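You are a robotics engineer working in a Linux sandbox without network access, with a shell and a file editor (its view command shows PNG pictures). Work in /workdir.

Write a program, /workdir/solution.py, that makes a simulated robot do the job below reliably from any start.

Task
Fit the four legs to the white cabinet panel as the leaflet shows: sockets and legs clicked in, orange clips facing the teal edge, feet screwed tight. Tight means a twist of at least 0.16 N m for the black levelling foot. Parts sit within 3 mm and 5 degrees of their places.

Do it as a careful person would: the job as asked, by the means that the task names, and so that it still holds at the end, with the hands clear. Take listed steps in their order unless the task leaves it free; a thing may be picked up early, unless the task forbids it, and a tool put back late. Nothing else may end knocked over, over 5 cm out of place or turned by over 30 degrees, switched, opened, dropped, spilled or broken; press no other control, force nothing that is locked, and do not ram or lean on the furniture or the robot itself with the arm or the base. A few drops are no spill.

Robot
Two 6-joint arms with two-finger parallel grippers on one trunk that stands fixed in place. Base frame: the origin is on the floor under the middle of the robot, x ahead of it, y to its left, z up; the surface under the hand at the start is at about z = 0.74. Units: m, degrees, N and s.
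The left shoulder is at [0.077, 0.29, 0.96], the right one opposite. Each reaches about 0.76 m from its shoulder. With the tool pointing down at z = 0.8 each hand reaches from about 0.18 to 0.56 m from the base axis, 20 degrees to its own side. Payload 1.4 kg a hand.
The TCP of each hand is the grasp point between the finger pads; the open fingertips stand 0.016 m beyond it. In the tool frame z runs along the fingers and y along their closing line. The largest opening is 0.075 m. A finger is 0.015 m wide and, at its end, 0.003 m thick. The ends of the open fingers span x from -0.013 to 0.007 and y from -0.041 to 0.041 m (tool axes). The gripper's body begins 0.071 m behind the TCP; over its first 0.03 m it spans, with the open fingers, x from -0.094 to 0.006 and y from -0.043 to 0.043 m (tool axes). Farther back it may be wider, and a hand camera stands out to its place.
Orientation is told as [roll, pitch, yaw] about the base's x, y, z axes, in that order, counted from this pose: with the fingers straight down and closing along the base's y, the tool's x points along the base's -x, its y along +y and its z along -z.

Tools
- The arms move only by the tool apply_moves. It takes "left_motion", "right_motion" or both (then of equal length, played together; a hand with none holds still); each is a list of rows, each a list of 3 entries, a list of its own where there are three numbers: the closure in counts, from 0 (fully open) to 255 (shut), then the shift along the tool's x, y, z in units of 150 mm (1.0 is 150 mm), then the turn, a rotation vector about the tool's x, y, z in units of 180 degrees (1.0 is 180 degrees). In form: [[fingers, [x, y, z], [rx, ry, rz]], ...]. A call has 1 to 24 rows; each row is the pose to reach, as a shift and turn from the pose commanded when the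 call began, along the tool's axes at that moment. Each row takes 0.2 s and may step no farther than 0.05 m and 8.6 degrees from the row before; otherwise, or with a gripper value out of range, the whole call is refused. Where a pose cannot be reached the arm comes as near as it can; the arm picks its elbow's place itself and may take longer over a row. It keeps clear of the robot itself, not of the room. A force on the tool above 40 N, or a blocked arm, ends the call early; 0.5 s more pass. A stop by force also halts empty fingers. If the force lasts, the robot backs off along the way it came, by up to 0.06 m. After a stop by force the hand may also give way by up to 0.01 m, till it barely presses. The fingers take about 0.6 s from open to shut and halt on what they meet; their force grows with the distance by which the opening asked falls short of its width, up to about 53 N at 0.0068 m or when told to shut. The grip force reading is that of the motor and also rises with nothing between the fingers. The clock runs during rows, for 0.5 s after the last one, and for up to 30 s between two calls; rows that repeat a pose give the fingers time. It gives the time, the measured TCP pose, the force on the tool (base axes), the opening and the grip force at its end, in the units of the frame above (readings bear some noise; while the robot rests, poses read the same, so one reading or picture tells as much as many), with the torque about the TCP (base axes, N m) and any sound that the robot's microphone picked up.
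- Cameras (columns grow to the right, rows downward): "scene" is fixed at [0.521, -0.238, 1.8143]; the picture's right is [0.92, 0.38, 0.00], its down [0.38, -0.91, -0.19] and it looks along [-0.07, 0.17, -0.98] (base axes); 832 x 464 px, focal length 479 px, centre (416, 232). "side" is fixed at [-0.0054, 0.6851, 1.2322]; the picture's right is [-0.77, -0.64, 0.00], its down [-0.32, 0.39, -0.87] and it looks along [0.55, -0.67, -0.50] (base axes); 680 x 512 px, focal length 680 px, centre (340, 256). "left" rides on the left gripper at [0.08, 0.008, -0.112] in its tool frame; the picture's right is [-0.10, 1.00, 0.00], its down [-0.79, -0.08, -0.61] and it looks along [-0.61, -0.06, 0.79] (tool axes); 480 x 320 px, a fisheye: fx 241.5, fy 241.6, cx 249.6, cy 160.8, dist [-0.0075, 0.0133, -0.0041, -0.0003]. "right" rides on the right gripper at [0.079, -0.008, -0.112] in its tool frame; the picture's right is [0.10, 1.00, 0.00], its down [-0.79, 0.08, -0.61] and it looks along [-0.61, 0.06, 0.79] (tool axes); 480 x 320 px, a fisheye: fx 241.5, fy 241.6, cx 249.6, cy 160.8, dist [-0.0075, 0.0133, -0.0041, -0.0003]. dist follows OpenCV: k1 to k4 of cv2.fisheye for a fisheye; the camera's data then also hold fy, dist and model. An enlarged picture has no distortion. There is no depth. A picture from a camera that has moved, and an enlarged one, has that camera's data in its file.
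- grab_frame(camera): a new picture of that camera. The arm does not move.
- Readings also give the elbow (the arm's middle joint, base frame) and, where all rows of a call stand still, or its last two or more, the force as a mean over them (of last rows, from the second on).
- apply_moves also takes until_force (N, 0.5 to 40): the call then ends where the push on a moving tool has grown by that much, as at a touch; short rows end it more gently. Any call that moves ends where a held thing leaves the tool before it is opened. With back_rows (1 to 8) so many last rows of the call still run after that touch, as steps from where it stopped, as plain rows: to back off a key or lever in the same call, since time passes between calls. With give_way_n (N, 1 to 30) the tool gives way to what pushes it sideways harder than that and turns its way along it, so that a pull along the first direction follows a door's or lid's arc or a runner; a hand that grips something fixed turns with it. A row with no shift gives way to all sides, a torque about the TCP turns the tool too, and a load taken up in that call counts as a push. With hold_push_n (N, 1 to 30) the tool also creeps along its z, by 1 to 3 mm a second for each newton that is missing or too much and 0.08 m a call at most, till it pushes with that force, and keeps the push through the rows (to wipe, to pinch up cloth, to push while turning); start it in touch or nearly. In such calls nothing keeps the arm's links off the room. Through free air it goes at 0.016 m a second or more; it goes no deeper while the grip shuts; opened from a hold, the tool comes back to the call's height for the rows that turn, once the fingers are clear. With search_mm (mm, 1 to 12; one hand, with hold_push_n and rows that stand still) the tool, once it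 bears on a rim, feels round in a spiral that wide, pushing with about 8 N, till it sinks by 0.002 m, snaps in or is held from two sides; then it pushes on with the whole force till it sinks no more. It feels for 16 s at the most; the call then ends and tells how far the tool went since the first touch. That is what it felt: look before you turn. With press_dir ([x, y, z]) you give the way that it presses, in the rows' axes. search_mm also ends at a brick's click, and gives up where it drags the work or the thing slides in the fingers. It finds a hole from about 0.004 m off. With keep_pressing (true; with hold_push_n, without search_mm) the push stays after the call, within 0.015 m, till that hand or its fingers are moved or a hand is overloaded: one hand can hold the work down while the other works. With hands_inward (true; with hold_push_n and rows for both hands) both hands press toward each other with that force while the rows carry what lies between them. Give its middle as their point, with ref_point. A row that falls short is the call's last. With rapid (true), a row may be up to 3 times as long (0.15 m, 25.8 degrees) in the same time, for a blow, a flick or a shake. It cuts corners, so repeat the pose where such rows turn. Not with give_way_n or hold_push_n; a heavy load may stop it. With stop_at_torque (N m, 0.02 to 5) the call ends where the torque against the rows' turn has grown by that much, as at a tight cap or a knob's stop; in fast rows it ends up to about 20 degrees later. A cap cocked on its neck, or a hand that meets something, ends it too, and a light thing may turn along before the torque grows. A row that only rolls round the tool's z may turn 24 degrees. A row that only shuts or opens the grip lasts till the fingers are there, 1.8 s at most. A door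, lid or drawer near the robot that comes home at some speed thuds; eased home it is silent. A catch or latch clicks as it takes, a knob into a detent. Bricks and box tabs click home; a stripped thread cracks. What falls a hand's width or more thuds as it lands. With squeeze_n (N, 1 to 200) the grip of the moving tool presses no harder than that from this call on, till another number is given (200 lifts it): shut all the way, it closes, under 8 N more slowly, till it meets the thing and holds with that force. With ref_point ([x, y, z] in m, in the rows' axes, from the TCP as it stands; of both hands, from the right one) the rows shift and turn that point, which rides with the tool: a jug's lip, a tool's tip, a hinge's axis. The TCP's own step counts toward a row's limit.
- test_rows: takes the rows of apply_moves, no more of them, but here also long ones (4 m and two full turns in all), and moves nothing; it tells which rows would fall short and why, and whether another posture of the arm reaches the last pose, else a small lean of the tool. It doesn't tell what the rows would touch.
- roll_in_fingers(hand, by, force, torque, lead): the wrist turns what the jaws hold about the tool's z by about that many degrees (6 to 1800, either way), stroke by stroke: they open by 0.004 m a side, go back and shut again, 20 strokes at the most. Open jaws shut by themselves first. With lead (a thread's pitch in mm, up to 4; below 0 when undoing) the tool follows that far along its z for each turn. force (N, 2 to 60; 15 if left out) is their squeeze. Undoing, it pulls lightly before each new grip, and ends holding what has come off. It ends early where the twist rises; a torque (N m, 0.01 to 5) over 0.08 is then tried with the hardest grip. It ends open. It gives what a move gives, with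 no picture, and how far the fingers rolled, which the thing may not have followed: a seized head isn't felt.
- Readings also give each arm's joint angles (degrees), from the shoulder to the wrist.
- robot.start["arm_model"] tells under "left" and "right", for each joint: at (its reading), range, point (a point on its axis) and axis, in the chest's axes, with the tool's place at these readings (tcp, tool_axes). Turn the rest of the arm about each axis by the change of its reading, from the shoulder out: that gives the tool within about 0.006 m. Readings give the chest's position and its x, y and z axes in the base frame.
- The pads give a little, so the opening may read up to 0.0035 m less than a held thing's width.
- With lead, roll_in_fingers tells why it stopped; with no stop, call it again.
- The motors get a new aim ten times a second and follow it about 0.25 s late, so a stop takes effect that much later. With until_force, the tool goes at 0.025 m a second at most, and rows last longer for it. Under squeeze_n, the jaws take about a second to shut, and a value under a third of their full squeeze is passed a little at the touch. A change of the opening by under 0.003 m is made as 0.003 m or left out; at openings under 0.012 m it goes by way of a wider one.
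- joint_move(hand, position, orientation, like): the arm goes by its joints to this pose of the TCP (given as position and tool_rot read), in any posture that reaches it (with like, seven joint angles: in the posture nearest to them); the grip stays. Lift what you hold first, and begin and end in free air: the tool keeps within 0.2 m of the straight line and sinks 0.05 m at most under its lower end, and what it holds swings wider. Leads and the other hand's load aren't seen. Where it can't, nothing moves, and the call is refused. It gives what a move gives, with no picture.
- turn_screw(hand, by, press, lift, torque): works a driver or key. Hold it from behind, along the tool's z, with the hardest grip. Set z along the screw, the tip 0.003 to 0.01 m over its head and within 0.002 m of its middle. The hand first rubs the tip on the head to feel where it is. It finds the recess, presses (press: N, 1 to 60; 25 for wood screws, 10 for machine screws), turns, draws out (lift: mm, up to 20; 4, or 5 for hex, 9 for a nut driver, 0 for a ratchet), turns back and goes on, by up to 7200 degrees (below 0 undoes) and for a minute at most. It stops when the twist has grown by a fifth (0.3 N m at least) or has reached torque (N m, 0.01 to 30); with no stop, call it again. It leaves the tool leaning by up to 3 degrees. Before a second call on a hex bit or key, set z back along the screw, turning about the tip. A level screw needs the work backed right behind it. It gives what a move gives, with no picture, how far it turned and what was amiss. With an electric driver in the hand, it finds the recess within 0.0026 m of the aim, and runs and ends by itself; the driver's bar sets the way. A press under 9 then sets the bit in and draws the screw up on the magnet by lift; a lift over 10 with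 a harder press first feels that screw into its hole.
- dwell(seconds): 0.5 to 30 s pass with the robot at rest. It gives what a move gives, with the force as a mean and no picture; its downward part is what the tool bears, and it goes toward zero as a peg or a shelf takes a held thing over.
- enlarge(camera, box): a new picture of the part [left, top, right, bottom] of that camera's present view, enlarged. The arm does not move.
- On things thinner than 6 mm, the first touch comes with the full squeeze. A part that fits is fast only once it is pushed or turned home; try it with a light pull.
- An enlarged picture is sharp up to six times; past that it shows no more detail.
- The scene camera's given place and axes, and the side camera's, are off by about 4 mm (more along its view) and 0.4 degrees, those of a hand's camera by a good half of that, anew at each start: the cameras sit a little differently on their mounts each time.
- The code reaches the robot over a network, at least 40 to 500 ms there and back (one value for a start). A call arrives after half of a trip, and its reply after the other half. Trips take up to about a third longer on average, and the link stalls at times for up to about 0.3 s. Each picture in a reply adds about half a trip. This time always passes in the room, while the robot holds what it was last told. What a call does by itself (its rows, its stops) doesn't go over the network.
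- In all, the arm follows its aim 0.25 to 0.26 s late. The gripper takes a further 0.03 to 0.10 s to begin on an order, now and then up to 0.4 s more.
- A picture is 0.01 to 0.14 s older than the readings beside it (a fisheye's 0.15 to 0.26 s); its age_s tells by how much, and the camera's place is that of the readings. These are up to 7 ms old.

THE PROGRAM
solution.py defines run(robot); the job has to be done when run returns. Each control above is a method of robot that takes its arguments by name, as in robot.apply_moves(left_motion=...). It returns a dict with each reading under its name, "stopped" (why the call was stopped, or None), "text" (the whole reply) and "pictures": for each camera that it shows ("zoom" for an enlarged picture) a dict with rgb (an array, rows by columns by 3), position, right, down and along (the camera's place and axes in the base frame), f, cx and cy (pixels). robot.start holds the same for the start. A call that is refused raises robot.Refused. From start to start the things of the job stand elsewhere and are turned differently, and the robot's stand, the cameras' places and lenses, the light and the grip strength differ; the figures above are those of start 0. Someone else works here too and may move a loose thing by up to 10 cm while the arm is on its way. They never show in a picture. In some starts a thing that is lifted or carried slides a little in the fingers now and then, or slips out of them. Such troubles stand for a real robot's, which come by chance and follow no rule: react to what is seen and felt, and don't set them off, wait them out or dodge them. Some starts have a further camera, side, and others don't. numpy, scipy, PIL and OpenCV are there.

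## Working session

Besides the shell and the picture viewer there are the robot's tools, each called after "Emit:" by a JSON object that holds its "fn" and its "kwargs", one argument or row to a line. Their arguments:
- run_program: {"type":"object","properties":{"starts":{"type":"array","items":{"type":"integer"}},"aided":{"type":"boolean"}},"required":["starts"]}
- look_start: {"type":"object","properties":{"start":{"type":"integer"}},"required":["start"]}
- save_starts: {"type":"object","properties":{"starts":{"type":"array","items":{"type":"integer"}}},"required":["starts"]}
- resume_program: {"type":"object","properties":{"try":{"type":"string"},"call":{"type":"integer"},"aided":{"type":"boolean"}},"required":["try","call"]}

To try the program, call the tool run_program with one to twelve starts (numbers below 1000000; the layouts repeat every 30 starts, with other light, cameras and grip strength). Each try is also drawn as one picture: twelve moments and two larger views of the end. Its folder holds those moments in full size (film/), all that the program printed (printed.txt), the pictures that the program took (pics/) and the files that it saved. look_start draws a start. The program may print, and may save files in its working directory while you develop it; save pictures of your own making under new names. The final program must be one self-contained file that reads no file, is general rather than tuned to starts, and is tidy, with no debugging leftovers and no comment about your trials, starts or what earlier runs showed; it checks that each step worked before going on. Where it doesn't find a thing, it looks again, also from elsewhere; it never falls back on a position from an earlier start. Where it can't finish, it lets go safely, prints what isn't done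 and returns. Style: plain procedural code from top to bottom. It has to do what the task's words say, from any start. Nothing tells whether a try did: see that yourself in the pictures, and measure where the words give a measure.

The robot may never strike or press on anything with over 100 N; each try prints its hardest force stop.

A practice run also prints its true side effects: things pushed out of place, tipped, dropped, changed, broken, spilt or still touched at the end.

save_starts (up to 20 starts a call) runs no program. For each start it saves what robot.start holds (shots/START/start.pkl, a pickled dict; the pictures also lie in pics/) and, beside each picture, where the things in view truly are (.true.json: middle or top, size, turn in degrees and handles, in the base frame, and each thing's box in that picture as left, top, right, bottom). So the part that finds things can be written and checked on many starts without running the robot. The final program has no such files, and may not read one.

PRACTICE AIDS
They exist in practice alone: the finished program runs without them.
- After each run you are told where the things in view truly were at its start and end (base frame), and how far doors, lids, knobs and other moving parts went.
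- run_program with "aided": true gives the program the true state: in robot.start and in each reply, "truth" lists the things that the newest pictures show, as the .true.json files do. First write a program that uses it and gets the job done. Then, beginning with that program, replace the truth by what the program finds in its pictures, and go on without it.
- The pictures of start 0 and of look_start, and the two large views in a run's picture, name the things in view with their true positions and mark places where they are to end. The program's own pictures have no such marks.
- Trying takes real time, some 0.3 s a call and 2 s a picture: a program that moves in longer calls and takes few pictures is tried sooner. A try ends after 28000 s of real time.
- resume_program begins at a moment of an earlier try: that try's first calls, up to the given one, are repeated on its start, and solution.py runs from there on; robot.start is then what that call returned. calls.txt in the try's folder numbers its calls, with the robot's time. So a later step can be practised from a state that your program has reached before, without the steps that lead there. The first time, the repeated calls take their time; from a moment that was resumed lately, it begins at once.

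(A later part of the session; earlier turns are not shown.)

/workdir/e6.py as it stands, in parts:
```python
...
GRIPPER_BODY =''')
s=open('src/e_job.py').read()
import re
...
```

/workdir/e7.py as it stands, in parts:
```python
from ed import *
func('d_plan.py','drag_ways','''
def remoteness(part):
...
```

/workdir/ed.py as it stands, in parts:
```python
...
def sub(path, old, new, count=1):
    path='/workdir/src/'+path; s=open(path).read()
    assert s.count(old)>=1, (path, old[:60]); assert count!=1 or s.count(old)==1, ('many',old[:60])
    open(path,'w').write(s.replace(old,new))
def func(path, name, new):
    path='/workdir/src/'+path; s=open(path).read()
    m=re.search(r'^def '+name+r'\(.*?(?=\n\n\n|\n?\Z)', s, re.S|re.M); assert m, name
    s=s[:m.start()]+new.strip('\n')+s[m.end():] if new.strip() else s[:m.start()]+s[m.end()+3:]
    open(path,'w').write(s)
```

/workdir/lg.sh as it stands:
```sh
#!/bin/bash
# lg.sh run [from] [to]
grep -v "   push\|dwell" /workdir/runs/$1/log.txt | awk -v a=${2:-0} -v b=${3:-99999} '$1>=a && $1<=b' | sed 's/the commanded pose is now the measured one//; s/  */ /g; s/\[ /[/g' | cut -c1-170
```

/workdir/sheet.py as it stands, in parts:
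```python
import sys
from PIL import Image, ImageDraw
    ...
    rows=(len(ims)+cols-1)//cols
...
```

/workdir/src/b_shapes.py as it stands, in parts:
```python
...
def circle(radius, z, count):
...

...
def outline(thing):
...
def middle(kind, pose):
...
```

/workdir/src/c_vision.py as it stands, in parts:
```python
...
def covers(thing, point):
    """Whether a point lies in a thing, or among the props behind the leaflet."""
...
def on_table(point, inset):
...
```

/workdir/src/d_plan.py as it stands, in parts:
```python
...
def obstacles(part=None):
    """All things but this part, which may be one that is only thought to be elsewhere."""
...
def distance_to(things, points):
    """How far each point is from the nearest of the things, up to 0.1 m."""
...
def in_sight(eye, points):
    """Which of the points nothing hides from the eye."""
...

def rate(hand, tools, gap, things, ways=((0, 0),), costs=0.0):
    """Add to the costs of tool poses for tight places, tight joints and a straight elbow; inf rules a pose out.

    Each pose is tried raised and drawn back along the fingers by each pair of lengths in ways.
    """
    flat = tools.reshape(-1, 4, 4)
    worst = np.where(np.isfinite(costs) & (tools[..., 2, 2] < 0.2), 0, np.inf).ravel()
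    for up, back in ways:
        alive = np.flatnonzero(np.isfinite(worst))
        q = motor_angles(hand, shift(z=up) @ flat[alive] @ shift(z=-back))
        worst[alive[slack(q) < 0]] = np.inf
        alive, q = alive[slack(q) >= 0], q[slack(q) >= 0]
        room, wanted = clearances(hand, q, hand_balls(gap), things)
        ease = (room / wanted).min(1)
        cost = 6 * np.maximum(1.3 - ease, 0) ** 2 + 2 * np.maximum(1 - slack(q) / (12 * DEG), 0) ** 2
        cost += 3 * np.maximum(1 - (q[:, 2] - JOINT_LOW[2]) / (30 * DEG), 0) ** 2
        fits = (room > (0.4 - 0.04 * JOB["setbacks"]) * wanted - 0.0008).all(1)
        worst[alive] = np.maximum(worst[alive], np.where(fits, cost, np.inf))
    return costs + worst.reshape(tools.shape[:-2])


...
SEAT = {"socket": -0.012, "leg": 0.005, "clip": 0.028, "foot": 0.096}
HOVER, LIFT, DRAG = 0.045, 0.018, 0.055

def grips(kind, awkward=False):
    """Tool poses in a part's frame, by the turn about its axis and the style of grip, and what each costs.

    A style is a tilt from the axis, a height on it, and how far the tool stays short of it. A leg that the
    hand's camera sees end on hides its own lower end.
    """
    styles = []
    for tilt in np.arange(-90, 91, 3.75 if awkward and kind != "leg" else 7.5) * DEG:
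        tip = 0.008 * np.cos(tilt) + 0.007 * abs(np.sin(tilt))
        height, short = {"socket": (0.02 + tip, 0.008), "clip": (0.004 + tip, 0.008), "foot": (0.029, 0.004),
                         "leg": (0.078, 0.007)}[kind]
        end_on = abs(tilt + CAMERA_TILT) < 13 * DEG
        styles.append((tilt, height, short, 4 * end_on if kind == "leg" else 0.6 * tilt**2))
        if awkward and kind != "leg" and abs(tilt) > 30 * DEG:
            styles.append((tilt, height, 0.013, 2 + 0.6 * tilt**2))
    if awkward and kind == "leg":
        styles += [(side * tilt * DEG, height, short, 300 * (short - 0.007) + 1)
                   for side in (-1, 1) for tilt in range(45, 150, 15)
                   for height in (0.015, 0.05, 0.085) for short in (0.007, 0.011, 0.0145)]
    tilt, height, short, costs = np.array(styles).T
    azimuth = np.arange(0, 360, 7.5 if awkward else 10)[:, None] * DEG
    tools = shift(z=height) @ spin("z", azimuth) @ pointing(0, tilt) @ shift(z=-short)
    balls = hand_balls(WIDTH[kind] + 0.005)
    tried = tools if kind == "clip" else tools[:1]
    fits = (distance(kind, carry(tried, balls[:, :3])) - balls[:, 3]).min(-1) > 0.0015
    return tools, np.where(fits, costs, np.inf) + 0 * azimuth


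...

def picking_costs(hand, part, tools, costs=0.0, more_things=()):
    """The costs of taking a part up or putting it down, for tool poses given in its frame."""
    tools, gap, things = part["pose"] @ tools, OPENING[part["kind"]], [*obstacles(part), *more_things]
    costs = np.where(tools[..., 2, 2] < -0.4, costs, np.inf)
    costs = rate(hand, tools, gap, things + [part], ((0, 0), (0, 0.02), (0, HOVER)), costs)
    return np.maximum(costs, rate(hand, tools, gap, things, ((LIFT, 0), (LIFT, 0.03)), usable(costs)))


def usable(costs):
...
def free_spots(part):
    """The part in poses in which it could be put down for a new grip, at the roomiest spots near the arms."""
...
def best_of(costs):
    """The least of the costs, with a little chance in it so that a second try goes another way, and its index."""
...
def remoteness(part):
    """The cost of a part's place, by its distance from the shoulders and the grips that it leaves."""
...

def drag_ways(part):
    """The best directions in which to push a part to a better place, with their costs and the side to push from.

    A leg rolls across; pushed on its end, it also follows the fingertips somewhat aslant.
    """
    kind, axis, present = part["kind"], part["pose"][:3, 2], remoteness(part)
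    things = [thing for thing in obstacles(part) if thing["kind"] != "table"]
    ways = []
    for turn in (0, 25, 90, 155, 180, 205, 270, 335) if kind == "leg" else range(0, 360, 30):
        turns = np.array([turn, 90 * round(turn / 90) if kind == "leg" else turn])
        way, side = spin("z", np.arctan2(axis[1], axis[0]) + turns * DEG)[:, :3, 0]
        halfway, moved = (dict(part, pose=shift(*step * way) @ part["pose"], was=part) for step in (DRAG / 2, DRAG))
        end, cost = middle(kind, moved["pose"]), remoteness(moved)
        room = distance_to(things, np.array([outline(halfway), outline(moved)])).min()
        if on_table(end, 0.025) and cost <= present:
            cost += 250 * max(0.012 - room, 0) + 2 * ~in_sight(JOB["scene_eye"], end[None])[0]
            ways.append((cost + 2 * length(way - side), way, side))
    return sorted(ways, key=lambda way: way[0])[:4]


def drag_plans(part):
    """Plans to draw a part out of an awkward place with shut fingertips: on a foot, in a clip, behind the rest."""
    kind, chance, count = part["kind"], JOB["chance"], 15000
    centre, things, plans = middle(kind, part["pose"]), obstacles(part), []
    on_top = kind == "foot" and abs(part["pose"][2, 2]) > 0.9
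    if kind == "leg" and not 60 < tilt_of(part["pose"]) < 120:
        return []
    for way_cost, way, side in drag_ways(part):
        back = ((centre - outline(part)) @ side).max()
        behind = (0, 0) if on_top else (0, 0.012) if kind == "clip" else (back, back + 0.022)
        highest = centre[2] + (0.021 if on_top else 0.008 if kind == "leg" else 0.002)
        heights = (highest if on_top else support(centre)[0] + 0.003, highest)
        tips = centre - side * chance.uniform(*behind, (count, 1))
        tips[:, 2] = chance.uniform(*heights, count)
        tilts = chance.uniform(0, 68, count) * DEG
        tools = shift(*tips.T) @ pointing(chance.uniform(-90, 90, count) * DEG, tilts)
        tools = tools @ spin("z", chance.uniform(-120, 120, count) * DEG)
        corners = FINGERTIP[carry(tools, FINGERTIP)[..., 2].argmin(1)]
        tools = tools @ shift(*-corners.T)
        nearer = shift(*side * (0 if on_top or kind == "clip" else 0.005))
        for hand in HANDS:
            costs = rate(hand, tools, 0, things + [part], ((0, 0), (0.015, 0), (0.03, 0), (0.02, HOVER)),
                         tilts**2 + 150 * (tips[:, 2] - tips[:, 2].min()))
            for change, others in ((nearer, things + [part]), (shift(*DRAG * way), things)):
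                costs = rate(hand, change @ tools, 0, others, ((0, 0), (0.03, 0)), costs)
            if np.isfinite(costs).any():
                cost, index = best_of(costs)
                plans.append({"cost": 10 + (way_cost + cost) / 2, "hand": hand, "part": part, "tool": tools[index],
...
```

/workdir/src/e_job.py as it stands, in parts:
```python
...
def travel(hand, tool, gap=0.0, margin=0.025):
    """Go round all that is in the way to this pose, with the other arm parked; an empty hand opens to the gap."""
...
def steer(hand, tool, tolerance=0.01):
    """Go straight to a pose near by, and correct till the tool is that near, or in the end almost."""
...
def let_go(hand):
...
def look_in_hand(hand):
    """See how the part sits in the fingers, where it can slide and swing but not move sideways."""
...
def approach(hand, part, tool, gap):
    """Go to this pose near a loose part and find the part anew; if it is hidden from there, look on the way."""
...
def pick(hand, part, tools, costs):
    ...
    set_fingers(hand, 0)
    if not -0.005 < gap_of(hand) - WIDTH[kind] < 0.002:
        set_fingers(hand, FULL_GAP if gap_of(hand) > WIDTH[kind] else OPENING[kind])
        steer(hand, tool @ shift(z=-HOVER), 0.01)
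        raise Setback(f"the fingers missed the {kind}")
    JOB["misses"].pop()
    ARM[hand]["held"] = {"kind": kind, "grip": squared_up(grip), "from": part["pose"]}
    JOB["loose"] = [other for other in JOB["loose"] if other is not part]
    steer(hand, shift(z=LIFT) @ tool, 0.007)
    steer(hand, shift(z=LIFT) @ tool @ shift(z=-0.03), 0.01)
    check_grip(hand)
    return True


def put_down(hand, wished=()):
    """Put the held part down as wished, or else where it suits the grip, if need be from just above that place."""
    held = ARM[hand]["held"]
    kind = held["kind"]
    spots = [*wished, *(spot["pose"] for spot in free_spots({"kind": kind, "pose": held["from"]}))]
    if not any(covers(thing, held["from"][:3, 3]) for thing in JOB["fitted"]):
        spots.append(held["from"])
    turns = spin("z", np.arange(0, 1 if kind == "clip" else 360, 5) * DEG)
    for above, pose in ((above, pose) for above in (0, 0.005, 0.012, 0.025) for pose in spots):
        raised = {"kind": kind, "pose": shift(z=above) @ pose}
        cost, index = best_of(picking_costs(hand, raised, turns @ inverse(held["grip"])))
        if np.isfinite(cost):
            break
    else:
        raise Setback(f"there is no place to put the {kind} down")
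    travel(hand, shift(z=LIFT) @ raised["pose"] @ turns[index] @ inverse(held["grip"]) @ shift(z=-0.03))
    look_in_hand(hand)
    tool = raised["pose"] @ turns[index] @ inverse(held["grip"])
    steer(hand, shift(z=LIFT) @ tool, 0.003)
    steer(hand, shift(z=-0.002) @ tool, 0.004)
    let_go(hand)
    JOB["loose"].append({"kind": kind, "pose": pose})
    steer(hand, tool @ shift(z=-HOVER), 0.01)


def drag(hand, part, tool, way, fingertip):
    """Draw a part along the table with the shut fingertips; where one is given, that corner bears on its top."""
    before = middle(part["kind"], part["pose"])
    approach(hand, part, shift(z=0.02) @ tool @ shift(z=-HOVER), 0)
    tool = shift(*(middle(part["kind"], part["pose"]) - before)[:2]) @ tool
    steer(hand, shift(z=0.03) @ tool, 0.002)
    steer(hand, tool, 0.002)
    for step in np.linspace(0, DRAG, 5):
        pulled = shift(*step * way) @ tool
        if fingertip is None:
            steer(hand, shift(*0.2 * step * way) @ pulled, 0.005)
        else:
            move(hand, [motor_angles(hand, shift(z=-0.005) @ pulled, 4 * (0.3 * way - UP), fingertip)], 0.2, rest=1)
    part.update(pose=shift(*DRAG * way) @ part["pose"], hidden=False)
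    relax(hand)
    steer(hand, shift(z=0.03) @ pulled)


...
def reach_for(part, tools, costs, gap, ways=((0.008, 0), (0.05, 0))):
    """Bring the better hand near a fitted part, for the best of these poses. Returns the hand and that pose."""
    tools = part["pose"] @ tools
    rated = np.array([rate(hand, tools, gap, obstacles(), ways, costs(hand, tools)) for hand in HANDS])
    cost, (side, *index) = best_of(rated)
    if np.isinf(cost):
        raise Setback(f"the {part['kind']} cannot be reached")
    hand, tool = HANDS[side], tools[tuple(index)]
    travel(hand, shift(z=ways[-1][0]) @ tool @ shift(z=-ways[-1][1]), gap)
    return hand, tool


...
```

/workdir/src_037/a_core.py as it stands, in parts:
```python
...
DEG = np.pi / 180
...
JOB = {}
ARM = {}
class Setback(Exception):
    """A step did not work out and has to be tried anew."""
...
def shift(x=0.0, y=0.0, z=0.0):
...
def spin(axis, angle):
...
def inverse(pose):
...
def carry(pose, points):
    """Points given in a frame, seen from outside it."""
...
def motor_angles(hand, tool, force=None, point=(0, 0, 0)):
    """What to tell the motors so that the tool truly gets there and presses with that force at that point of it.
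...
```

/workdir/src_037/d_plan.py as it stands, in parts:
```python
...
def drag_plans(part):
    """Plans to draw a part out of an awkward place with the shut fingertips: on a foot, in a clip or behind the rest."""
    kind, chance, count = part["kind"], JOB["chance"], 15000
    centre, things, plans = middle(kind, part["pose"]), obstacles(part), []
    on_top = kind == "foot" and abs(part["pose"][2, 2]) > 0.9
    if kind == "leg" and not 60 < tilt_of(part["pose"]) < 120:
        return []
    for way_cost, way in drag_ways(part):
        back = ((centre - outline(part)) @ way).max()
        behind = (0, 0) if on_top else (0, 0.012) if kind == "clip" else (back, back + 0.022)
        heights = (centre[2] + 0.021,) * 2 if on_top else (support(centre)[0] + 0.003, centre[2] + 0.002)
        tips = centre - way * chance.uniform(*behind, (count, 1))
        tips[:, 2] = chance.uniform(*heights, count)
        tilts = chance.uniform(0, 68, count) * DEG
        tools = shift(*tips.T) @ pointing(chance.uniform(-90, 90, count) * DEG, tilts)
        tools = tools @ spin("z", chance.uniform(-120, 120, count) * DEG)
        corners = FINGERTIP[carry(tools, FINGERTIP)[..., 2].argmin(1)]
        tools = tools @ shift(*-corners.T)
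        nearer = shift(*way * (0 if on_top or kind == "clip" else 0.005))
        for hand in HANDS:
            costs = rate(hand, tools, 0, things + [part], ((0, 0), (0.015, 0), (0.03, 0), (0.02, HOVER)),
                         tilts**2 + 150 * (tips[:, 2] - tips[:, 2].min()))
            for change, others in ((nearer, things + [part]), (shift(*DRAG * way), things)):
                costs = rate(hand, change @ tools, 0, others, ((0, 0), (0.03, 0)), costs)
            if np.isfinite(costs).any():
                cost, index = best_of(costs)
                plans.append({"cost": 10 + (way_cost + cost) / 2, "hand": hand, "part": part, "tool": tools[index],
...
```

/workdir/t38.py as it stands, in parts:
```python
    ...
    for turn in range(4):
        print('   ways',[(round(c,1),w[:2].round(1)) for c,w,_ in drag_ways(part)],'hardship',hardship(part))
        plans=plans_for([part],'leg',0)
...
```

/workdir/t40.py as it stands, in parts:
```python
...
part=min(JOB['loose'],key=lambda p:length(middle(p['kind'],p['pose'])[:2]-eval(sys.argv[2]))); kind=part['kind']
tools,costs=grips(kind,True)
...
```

View /workdir/v/a.png

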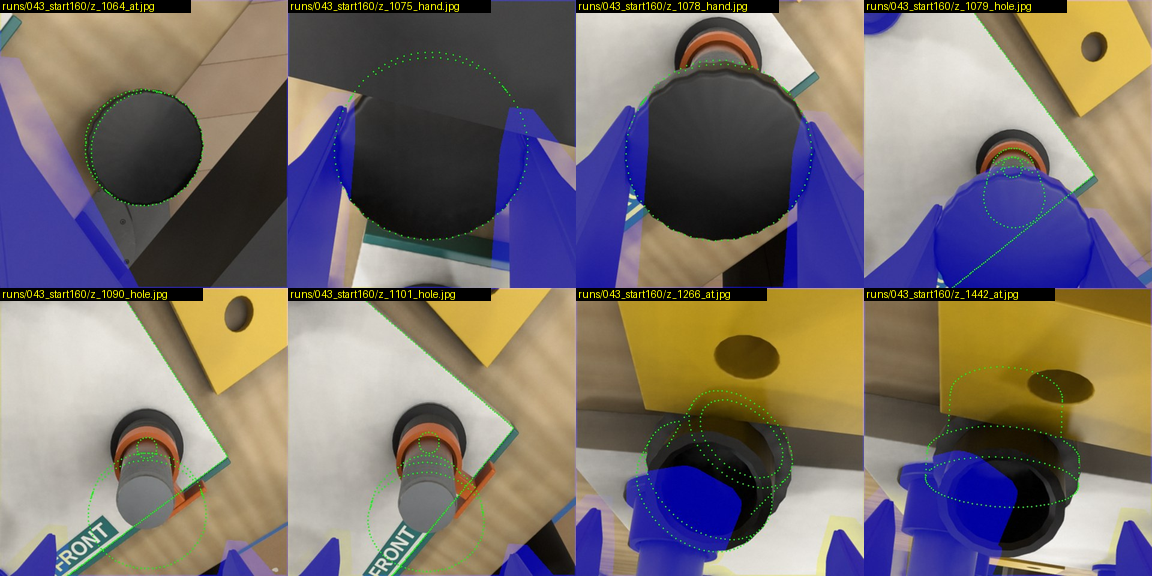

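```bash
cd /workdir && python - <<'E'
from ed import *
func('d_plan.py','drag_ways','''
def drag_ways(part):
    """The best directions in which to draw a part to a better place, with their costs. A leg goes along or across."""
    kind, axis, present = part["kind"], part["pose"][:3, 2], remoteness(part)
    things = [thing for thing in obstacles(part) if thing["kind"] != "table"]
    ways = []
    for way in carry(spin("z", np.arctan2(axis[1], axis[0])), circle(1, 0, 4 if kind == "leg" else 12)):
        halfway, moved = (dict(part, pose=shift(*step * way) @ part["pose"], was=part) for step in (DRAG / 2, DRAG))
        end, cost = middle(kind, moved["pose"]), remoteness(moved)
        room = distance_to(things, np.array([outline(halfway), outline(moved)])).min()
        if on_table(end, 0.025) and cost < present:
            ways.append((cost + 250 * max(0.012 - room, 0) + 2 * ~in_sight(JOB["scene_eye"], end[None])[0], way))
    return sorted(ways, key=lambda way: way[0])[:4]
''')
sub('d_plan.py','''    for way_cost, way, side in drag_ways(part):
        back = ((centre - outline(part)) @ side).max()''','''    for way_cost, way in drag_ways(part):
        back = ((centre - outline(part)) @ way).max()''')
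sub('d_plan.py','tips = centre - side * chance.uniform','tips = centre - way * chance.uniform')
sub('d_plan.py','nearer = shift(*side * (0','nearer = shift(*way * (0')
sub('d_plan.py','for short in (0.007, 0.011, 0.0145)]','for short in (0.007, 0.011, 0.0145, 0.0175, 0.02)]')
E
sed -i 's/for c,w,_ in drag_ways/for c,w in drag_ways/' t38.py t39.py
for s in 041_start157/s_0191 043_start187/s_0193 043_start187/s_0217; do python t39.py runs/$s.pkl '(0.18,0.1)';  python t40.py runs/$s.pkl '(0.18,0.1)' | head -3; done;  python t39.py runs/041_start111/s_0306.pkl '(0.2,-0.4)'
```

```text
leg [0.182 0.099 0.755] [ 0.003 -1.     0.007] [array([ 0.005,  0.002, -0.   ])]
   ways [(np.float64(7.6), array([1., 0.]))] hardship inf
   none
0 left 1783 z [-0.609 -0.007 -0.793] x [-0.003  1.    -0.007] q [-48.  42. 109.  55.  28.  50.] {'table': 4.2, 'socket': 3.0, 'guard': 0.4} true-motor [8.757 8.391 0.73 ]
0 left 1783 z [-0.609 -0.007 -0.793] x [-0.003  1.    -0.007] q [-51.  46. 101.  58.  30.  46.] {'table': 4.4, 'guard': 0.3} true-motor [8.819 8.804 0.22 ]
0 left 1783 z [-0.609 -0.007 -0.793] x [-0.003  1.    -0.007] q [-43.  39. 115.  54.  26.  54.] {'table': 3.9, 'socket': 2.9, 'guard': 0.3} true-motor [8.707 7.949 1.175]
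leg [0.181 0.097 0.756] [-0.009 -1.    -0.001] [array([ 0.003,  0.002, -0.   ])]
   ways [(np.float64(6.7), array([ 1., -0.]))] hardship inf
   none
0 left 1780 z [-0.59  -0.252 -0.767] x [-0.149  0.968 -0.204] q [-35.  34. 124.  45.  34.  57.] {'table': 3.6, 'guard': 2.9} true-motor [4.436 5.4   2.72 ]
0 left 1780 z [-0.59  -0.252 -0.767] x [-0.149  0.968 -0.204] q [-41.  36. 119.  44.  36.  51.] {'table': 3.5, 'socket': 2.7, 'panel': 5.8, 'guard': 2.5} true-motor [4.519 6.008 2.203]
0 left 1780 z [-0.609  0.007 -0.793] x [0.009 1.    0.001] q [-48.  43. 107.  56.  27.  50.] {'table': 4.6, 'socket': 2.3, 'guard': 2.3} true-motor [5.369 6.228 2.301]
leg [0.181 0.132 0.756] [ 0.133 -0.991 -0.028] [array([ 0.003,  0.002, -0.   ])]
   ways [(np.float64(6.0), array([ 0.1, -1. ])), (np.float64(6.9), array([1. , 0.1]))] hardship 8.342293265455774
   left 13.0 [0.181 0.132] stage [0.395 0.015]
0 left 1823 z [-0.551 -0.313 -0.774] x [-0.285  0.942 -0.178] q [-33.  32. 127.  40.  35.  50.] {'table': 3.5, 'socket': 5.2, 'panel': 5.7, 'guard': 2.3} true-motor [4.2   5.256 2.694]
0 left 1823 z [-0.498 -0.042 -0.866] x [-0.133  0.991  0.028] q [-48.  37. 114.  47.  24.  39.] {'table': 6.0, 'socket': 3.3, 'panel': 3.8, 'guard': 2.2} true-motor [5.044 6.514 2.183]
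0 left 1823 z [-0.458 -0.546 -0.701] x [-0.418  0.828 -0.372] q [-32.  29. 135.  24.  46.  43.] {'table': 1.2, 'socket': 2.5, 'panel': 2.8, 'guard': 4.1} true-motor [3.617 5.261 2.102]
leg [ 0.205 -0.4    0.756] [-0.681  0.733  0.01 ] [array([ 0.004, -0.001, -0.   ])]
   ways [(np.float64(4.9), array([0.7, 0.7]))] hardship 5.746072336823314
   right 10.4 [ 0.205 -0.4  ] stage [ 0.45 -0.36]
```

```bash
cd /workdir && python - <<'E'
from ed import *
sub('d_plan.py','''def picking_costs(hand, part, tools, costs=0.0, more_things=()):''','''def way_out(kind):
    """The steps in lifting a part, each up and back along the fingers. A socket may stand in a rack."""
    return (0.018, 0) if kind == "socket" else (0.009, 0.012), (0.018, 0.03)


def raised(tool, up, back):
    return shift(z=up) @ tool @ shift(z=-back)


def picking_costs(hand, part, tools, costs=0.0, more_things=()):''')
sub('d_plan.py','rate(hand, tools, gap, things, ((LIFT, 0), (LIFT, 0.03)), usable(costs))','rate(hand, tools, gap, things, way_out(part["kind"]), usable(costs))')
sub('d_plan.py','HOVER, LIFT, DRAG = 0.045, 0.018, 0.055','HOVER, DRAG = 0.045, 0.055')
sub('d_plan.py','''

def raised(tool, up, back):
    return shift(z=up) @ tool @ shift(z=-back)
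''','')
sub('d_plan.py','''def rate(hand, tools, gap, things, ways=((0, 0),), costs=0.0):''','''def raised(tool, up, back):
    """A tool pose, raised and drawn back along the fingers."""
    return shift(z=up) @ tool @ shift(z=-back)


def rate(hand, tools, gap, things, ways=((0, 0),), costs=0.0):''')
sub('d_plan.py','''    for up, back in ways:
        alive = np.flatnonzero(np.isfinite(worst))
        q = motor_angles(hand, shift(z=up) @ flat[alive] @ shift(z=-back))''','''    for way in ways:
        alive = np.flatnonzero(np.isfinite(worst))
        q = motor_angles(hand, raised(flat[alive], *way))''')
sub('e_job.py','''    steer(hand, shift(z=LIFT) @ tool, 0.007)
    steer(hand, shift(z=LIFT) @ tool @ shift(z=-0.03), 0.01)
''','''    for way in way_out(kind):
        steer(hand, raised(tool, *way), 0.008)
''')
func('e_job.py','put_down','''
def put_down(hand, wished=()):
    """Put the held part down as wished, or else where it suits the grip, if need be from just above that place."""
    held = ARM[hand]["held"]
    kind = held["kind"]
    spots = [*wished, *(spot["pose"] for spot in free_spots({"kind": kind, "pose": held["from"]}))]
    if not any(covers(thing, held["from"][:3, 3]) for thing in JOB["fitted"]):
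        spots.append(held["from"])
    turns = spin("z", np.arange(0, 1 if kind == "clip" else 360, 5) * DEG)
    for above, pose in ((above, pose) for above in (0, 0.005, 0.012, 0.025) for pose in spots):
        release = shift(z=above) @ pose
        cost, index = best_of(picking_costs(hand, {"kind": kind, "pose": release}, turns @ inverse(held["grip"])))
        if np.isfinite(cost):
            break
    else:
        raise Setback(f"there is no place to put the {kind} down")
    near, clear = way_out(kind)
    travel(hand, raised(release @ turns[index] @ inverse(held["grip"]), *clear))
    look_in_hand(hand)
    tool = release @ turns[index] @ inverse(held["grip"])
    steer(hand, raised(tool, *near), 0.003)
    steer(hand, shift(z=-0.002) @ tool, 0.004)
    let_go(hand)
    JOB["loose"].append({"kind": kind, "pose": pose})
    steer(hand, tool @ shift(z=-HOVER), 0.01)
''')
sub('e_job.py','approach(hand, part, shift(z=0.02) @ tool @ shift(z=-HOVER), 0)','approach(hand, part, raised(tool, 0.02, HOVER), 0)')
sub('e_job.py','travel(hand, shift(z=ways[-1][0]) @ tool @ shift(z=-ways[-1][1]), gap)','travel(hand, raised(tool, *ways[-1]), gap)')
E
grep -n "LIFT" src/*.py; for s in 041_start157/s_0191 043_start187/s_0193; do python t39.py runs/$s.pkl '(0.18,0.1)'; done; ./mk.sh 'DEV.update(resume="/workdir/runs/043_start187/state_0193.pkl", stop=215, verbose=1)'
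```

```text
leg [0.182 0.099 0.755] [ 0.003 -1.     0.007] [array([ 0.005,  0.002, -0.   ])]
   ways [(np.float64(7.6), array([1., 0.])), (np.float64(10.3), array([ 0., -1.]))] hardship inf
   right 22.0 [0.182 0.099] drag [ 0.003 -1.   ] z [ 0.004  0.003 -1.   ]
   ways [(np.float64(14.0), array([1., 0.]))] hardship 10.308416426891938
   left 14.9 [0.182 0.044] stage [0.395 0.055]
leg [0.181 0.097 0.756] [-0.009 -1.    -0.001] [array([ 0.003,  0.002, -0.   ])]
   ways [(np.float64(6.7), array([ 1., -0.]))] hardship 6.616038022372967
   left 11.2 [0.181 0.097] stage [0.395 0.015]
2190 solution.py
```

Emit:
{"fn": "resume_program", "kwargs": {
  "try": "043_start187",
  "call": 193,
  "aided": true
}}

```text
start 187: the program ran to its end; ended at 386 s after 35 calls; force stops 0; side effects: none; picture: runs/044_start187/film.png
truly, at the start (base frame, m): white cabinet panel middle [0.352, -0.03, 0.749], turned -90.0 degrees; orange plinth clip middle [0.453, 0.297, 0.748], turned 124.0 degrees; orange plinth clip middle [0.511, -0.32, 0.748], turned 141.0 degrees; black leg socket middle [0.431, 0.185, 0.764], turned -88.0 degrees; grey cabinet leg middle [0.178, 0.095, 0.756], turned -166.0 degrees; black levelling foot middle [0.258, 0.184, 0.757], turned -73.0 degrees; black leg socket middle [0.611, -0.301, 0.76], turned -156.0 degrees; grey cabinet leg middle [0.512, -0.211, 0.756], turned 4.0 degrees; black levelling foot middle [0.309, -0.365, 0.757], turned -91.0 degrees; black leg socket middle [0.581, 0.3, 0.76], turned 131.0 degrees; grey cabinet leg middle [0.268, 0.363, 0.756], turned -155.0 degrees; black levelling foot middle [0.228, 0.272, 0.757], turned -94.0 degrees; black leg socket middle [0.276, -0.285, 0.76], turned -34.0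 degrees; grey cabinet leg middle [0.195, -0.357, 0.756], turned 166.0 degrees; black levelling foot middle [0.185, -0.25, 0.757], turned -132.0 degrees; socket rack middle [0.375, -0.238, 0.748], turned -93.0 degrees
truly, at the end (base frame, m): white cabinet panel middle [0.351, -0.031, 0.749], turned -90.0 degrees; orange plinth clip middle [0.453, 0.297, 0.748], turned 124.0 degrees; orange plinth clip middle [0.511, -0.32, 0.748], turned 141.0 degrees; black leg socket middle [0.429, 0.074, 0.766], turned -124.0 degrees; grey cabinet leg middle [0.178, 0.095, 0.756], turned -166.0 degrees; black levelling foot middle [0.258, 0.184, 0.757], turned -73.0 degrees; black leg socket middle [0.278, -0.135, 0.767], turned -81.0 degrees; grey cabinet leg middle [0.512, -0.211, 0.756], turned 4.0 degrees; black levelling foot middle [0.309, -0.365, 0.757], turned -91.0 degrees; black leg socket middle [0.279, 0.074, 0.767], turned 24.0 degrees; grey cabinet leg middle [0.268, 0.363, 0.756], turned -155.0 degrees; black levelling foot middle [0.228, 0.272, 0.757], turned -94.0 degrees; black leg socket middle [0.429, -0.136, 0.766], turned -23.0 degrees; grey cabinet leg middle [0.195, -0.357, 0.756], turned 166.0 degrees; black levelling foot middle [0.185, -0.25, 0.757], turned -132.0 degrees; shelf pin box middle [0.224, -0.668, 0.903], turned -86.0 degrees
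204 Setback: the leg is not where it was.
218 Setback: the leg is not where it was.
```

```bash
cd /workdir && ./lg.sh 044_start187; R=runs/044_start187; python sheet.py v/a.png 4 0.7 $R/z_*_at.jpg
```

```text
200 survey ccffffllll panel [356.9 -30.1] 179.7 off [2.9 0.9 0. ]
200 STEP ('leg', 0) t 196
200 plan left 11.1 [180.8 97.2 755.8] tilt 90 stage [395.4 15.4]
204 look_at share 0.52 found 157 moved [-6.1 -0.2 2.9] 2deg err[-6.2 1.1 2.7] tilt 89/90
204 PRINT Setback: the leg is not where it was.
204 via persist > fit_part > pick > approach > look_at
214 survey ccfffffllll panel [356.9 -30.1] 179.7 off [2.9 0.9 0. ]
214 STEP ('leg', 0) t 217
214 plan left 10.3 [181.5 60.8 790.1] tilt 3 
218 look_at share 0.00 found 1 moved [0. 0. 0.] 0deg err[0.6 -35.1 34.1] tilt 3/90
218 PRINT Setback: the leg is not where it was.
218 via persist > fit_part > pick > approach > look_at
228 survey ccffffllll panel [356.9 -30.1] 179.7 off [2.9 0.9 0. ]
228 STEP ('leg', 0) t 241
228 END t 241
```

View /workdir/v/a.png

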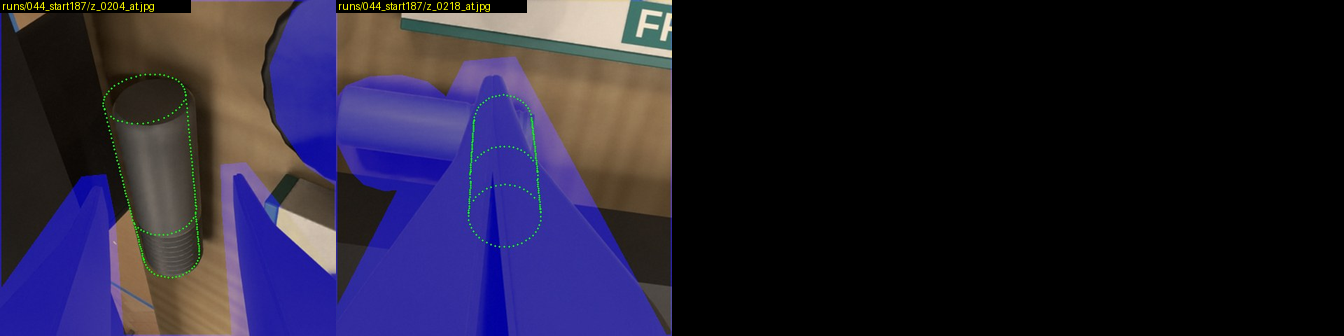

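```bash
cd /workdir; ls; wc -l src/*; cat mk.sh; cp -r src src_044
```

```text
dev_base.py
e1.py
e2.py
e3.py
e4.py
e5.py
e6.py
e7.py
ed.py
errmodel.py
exp.py
exp1.py
exp2.py
kin_test.py
lagan.py
lg.sh
lib0.py
mk.sh
mk_layouts.py
mk_layouts2.py
o1.txt
o2.txt
offl.py
pics
plansim.py
pnp0.py
probe.py
rs.py
rs2.py
runs
sc1.py
sheet.py
shots
solution.py
src
src_033
src_037
start0
t1.py
t10.py
t11.py
t12.py
t13.py
t14.py
t15.py
t16.py
t17.py
t18.py
t19.py
t2.py
t20.py
t21.py
t22.py
t23.py
t24.py
t25.py
t26.py
t27.py
t28.py
t3.py
t30.py
t31.py
t32.py
t33.py
t34.py
t35.py
t36.py
t37.py
t38.py
t39.py
t4.py
t40.py
t41.py
t42.py
t43.py
t5.py
t6.py
t7.py
t8.py
t9.py
truth.py
v
   323 src/a_core.py
   121 src/b_shapes.py
   389 src/c_vision.py
   394 src/d_plan.py
   793 src/e_job.py
   169 src/z_dev.py
  2189 total
#!/bin/bash
# mk.sh [python lines]: dev build;  mk.sh final: plain build
cd /workdir
if [ "$1" = final ]; then cat src/[a-y]_*.py > solution.py; else cat src/[a-z]_*.py > solution.py; echo "$1" >> solution.py; fi
python -c "import ast;ast.parse(open('solution.py').read())" && wc -l solution.py
```

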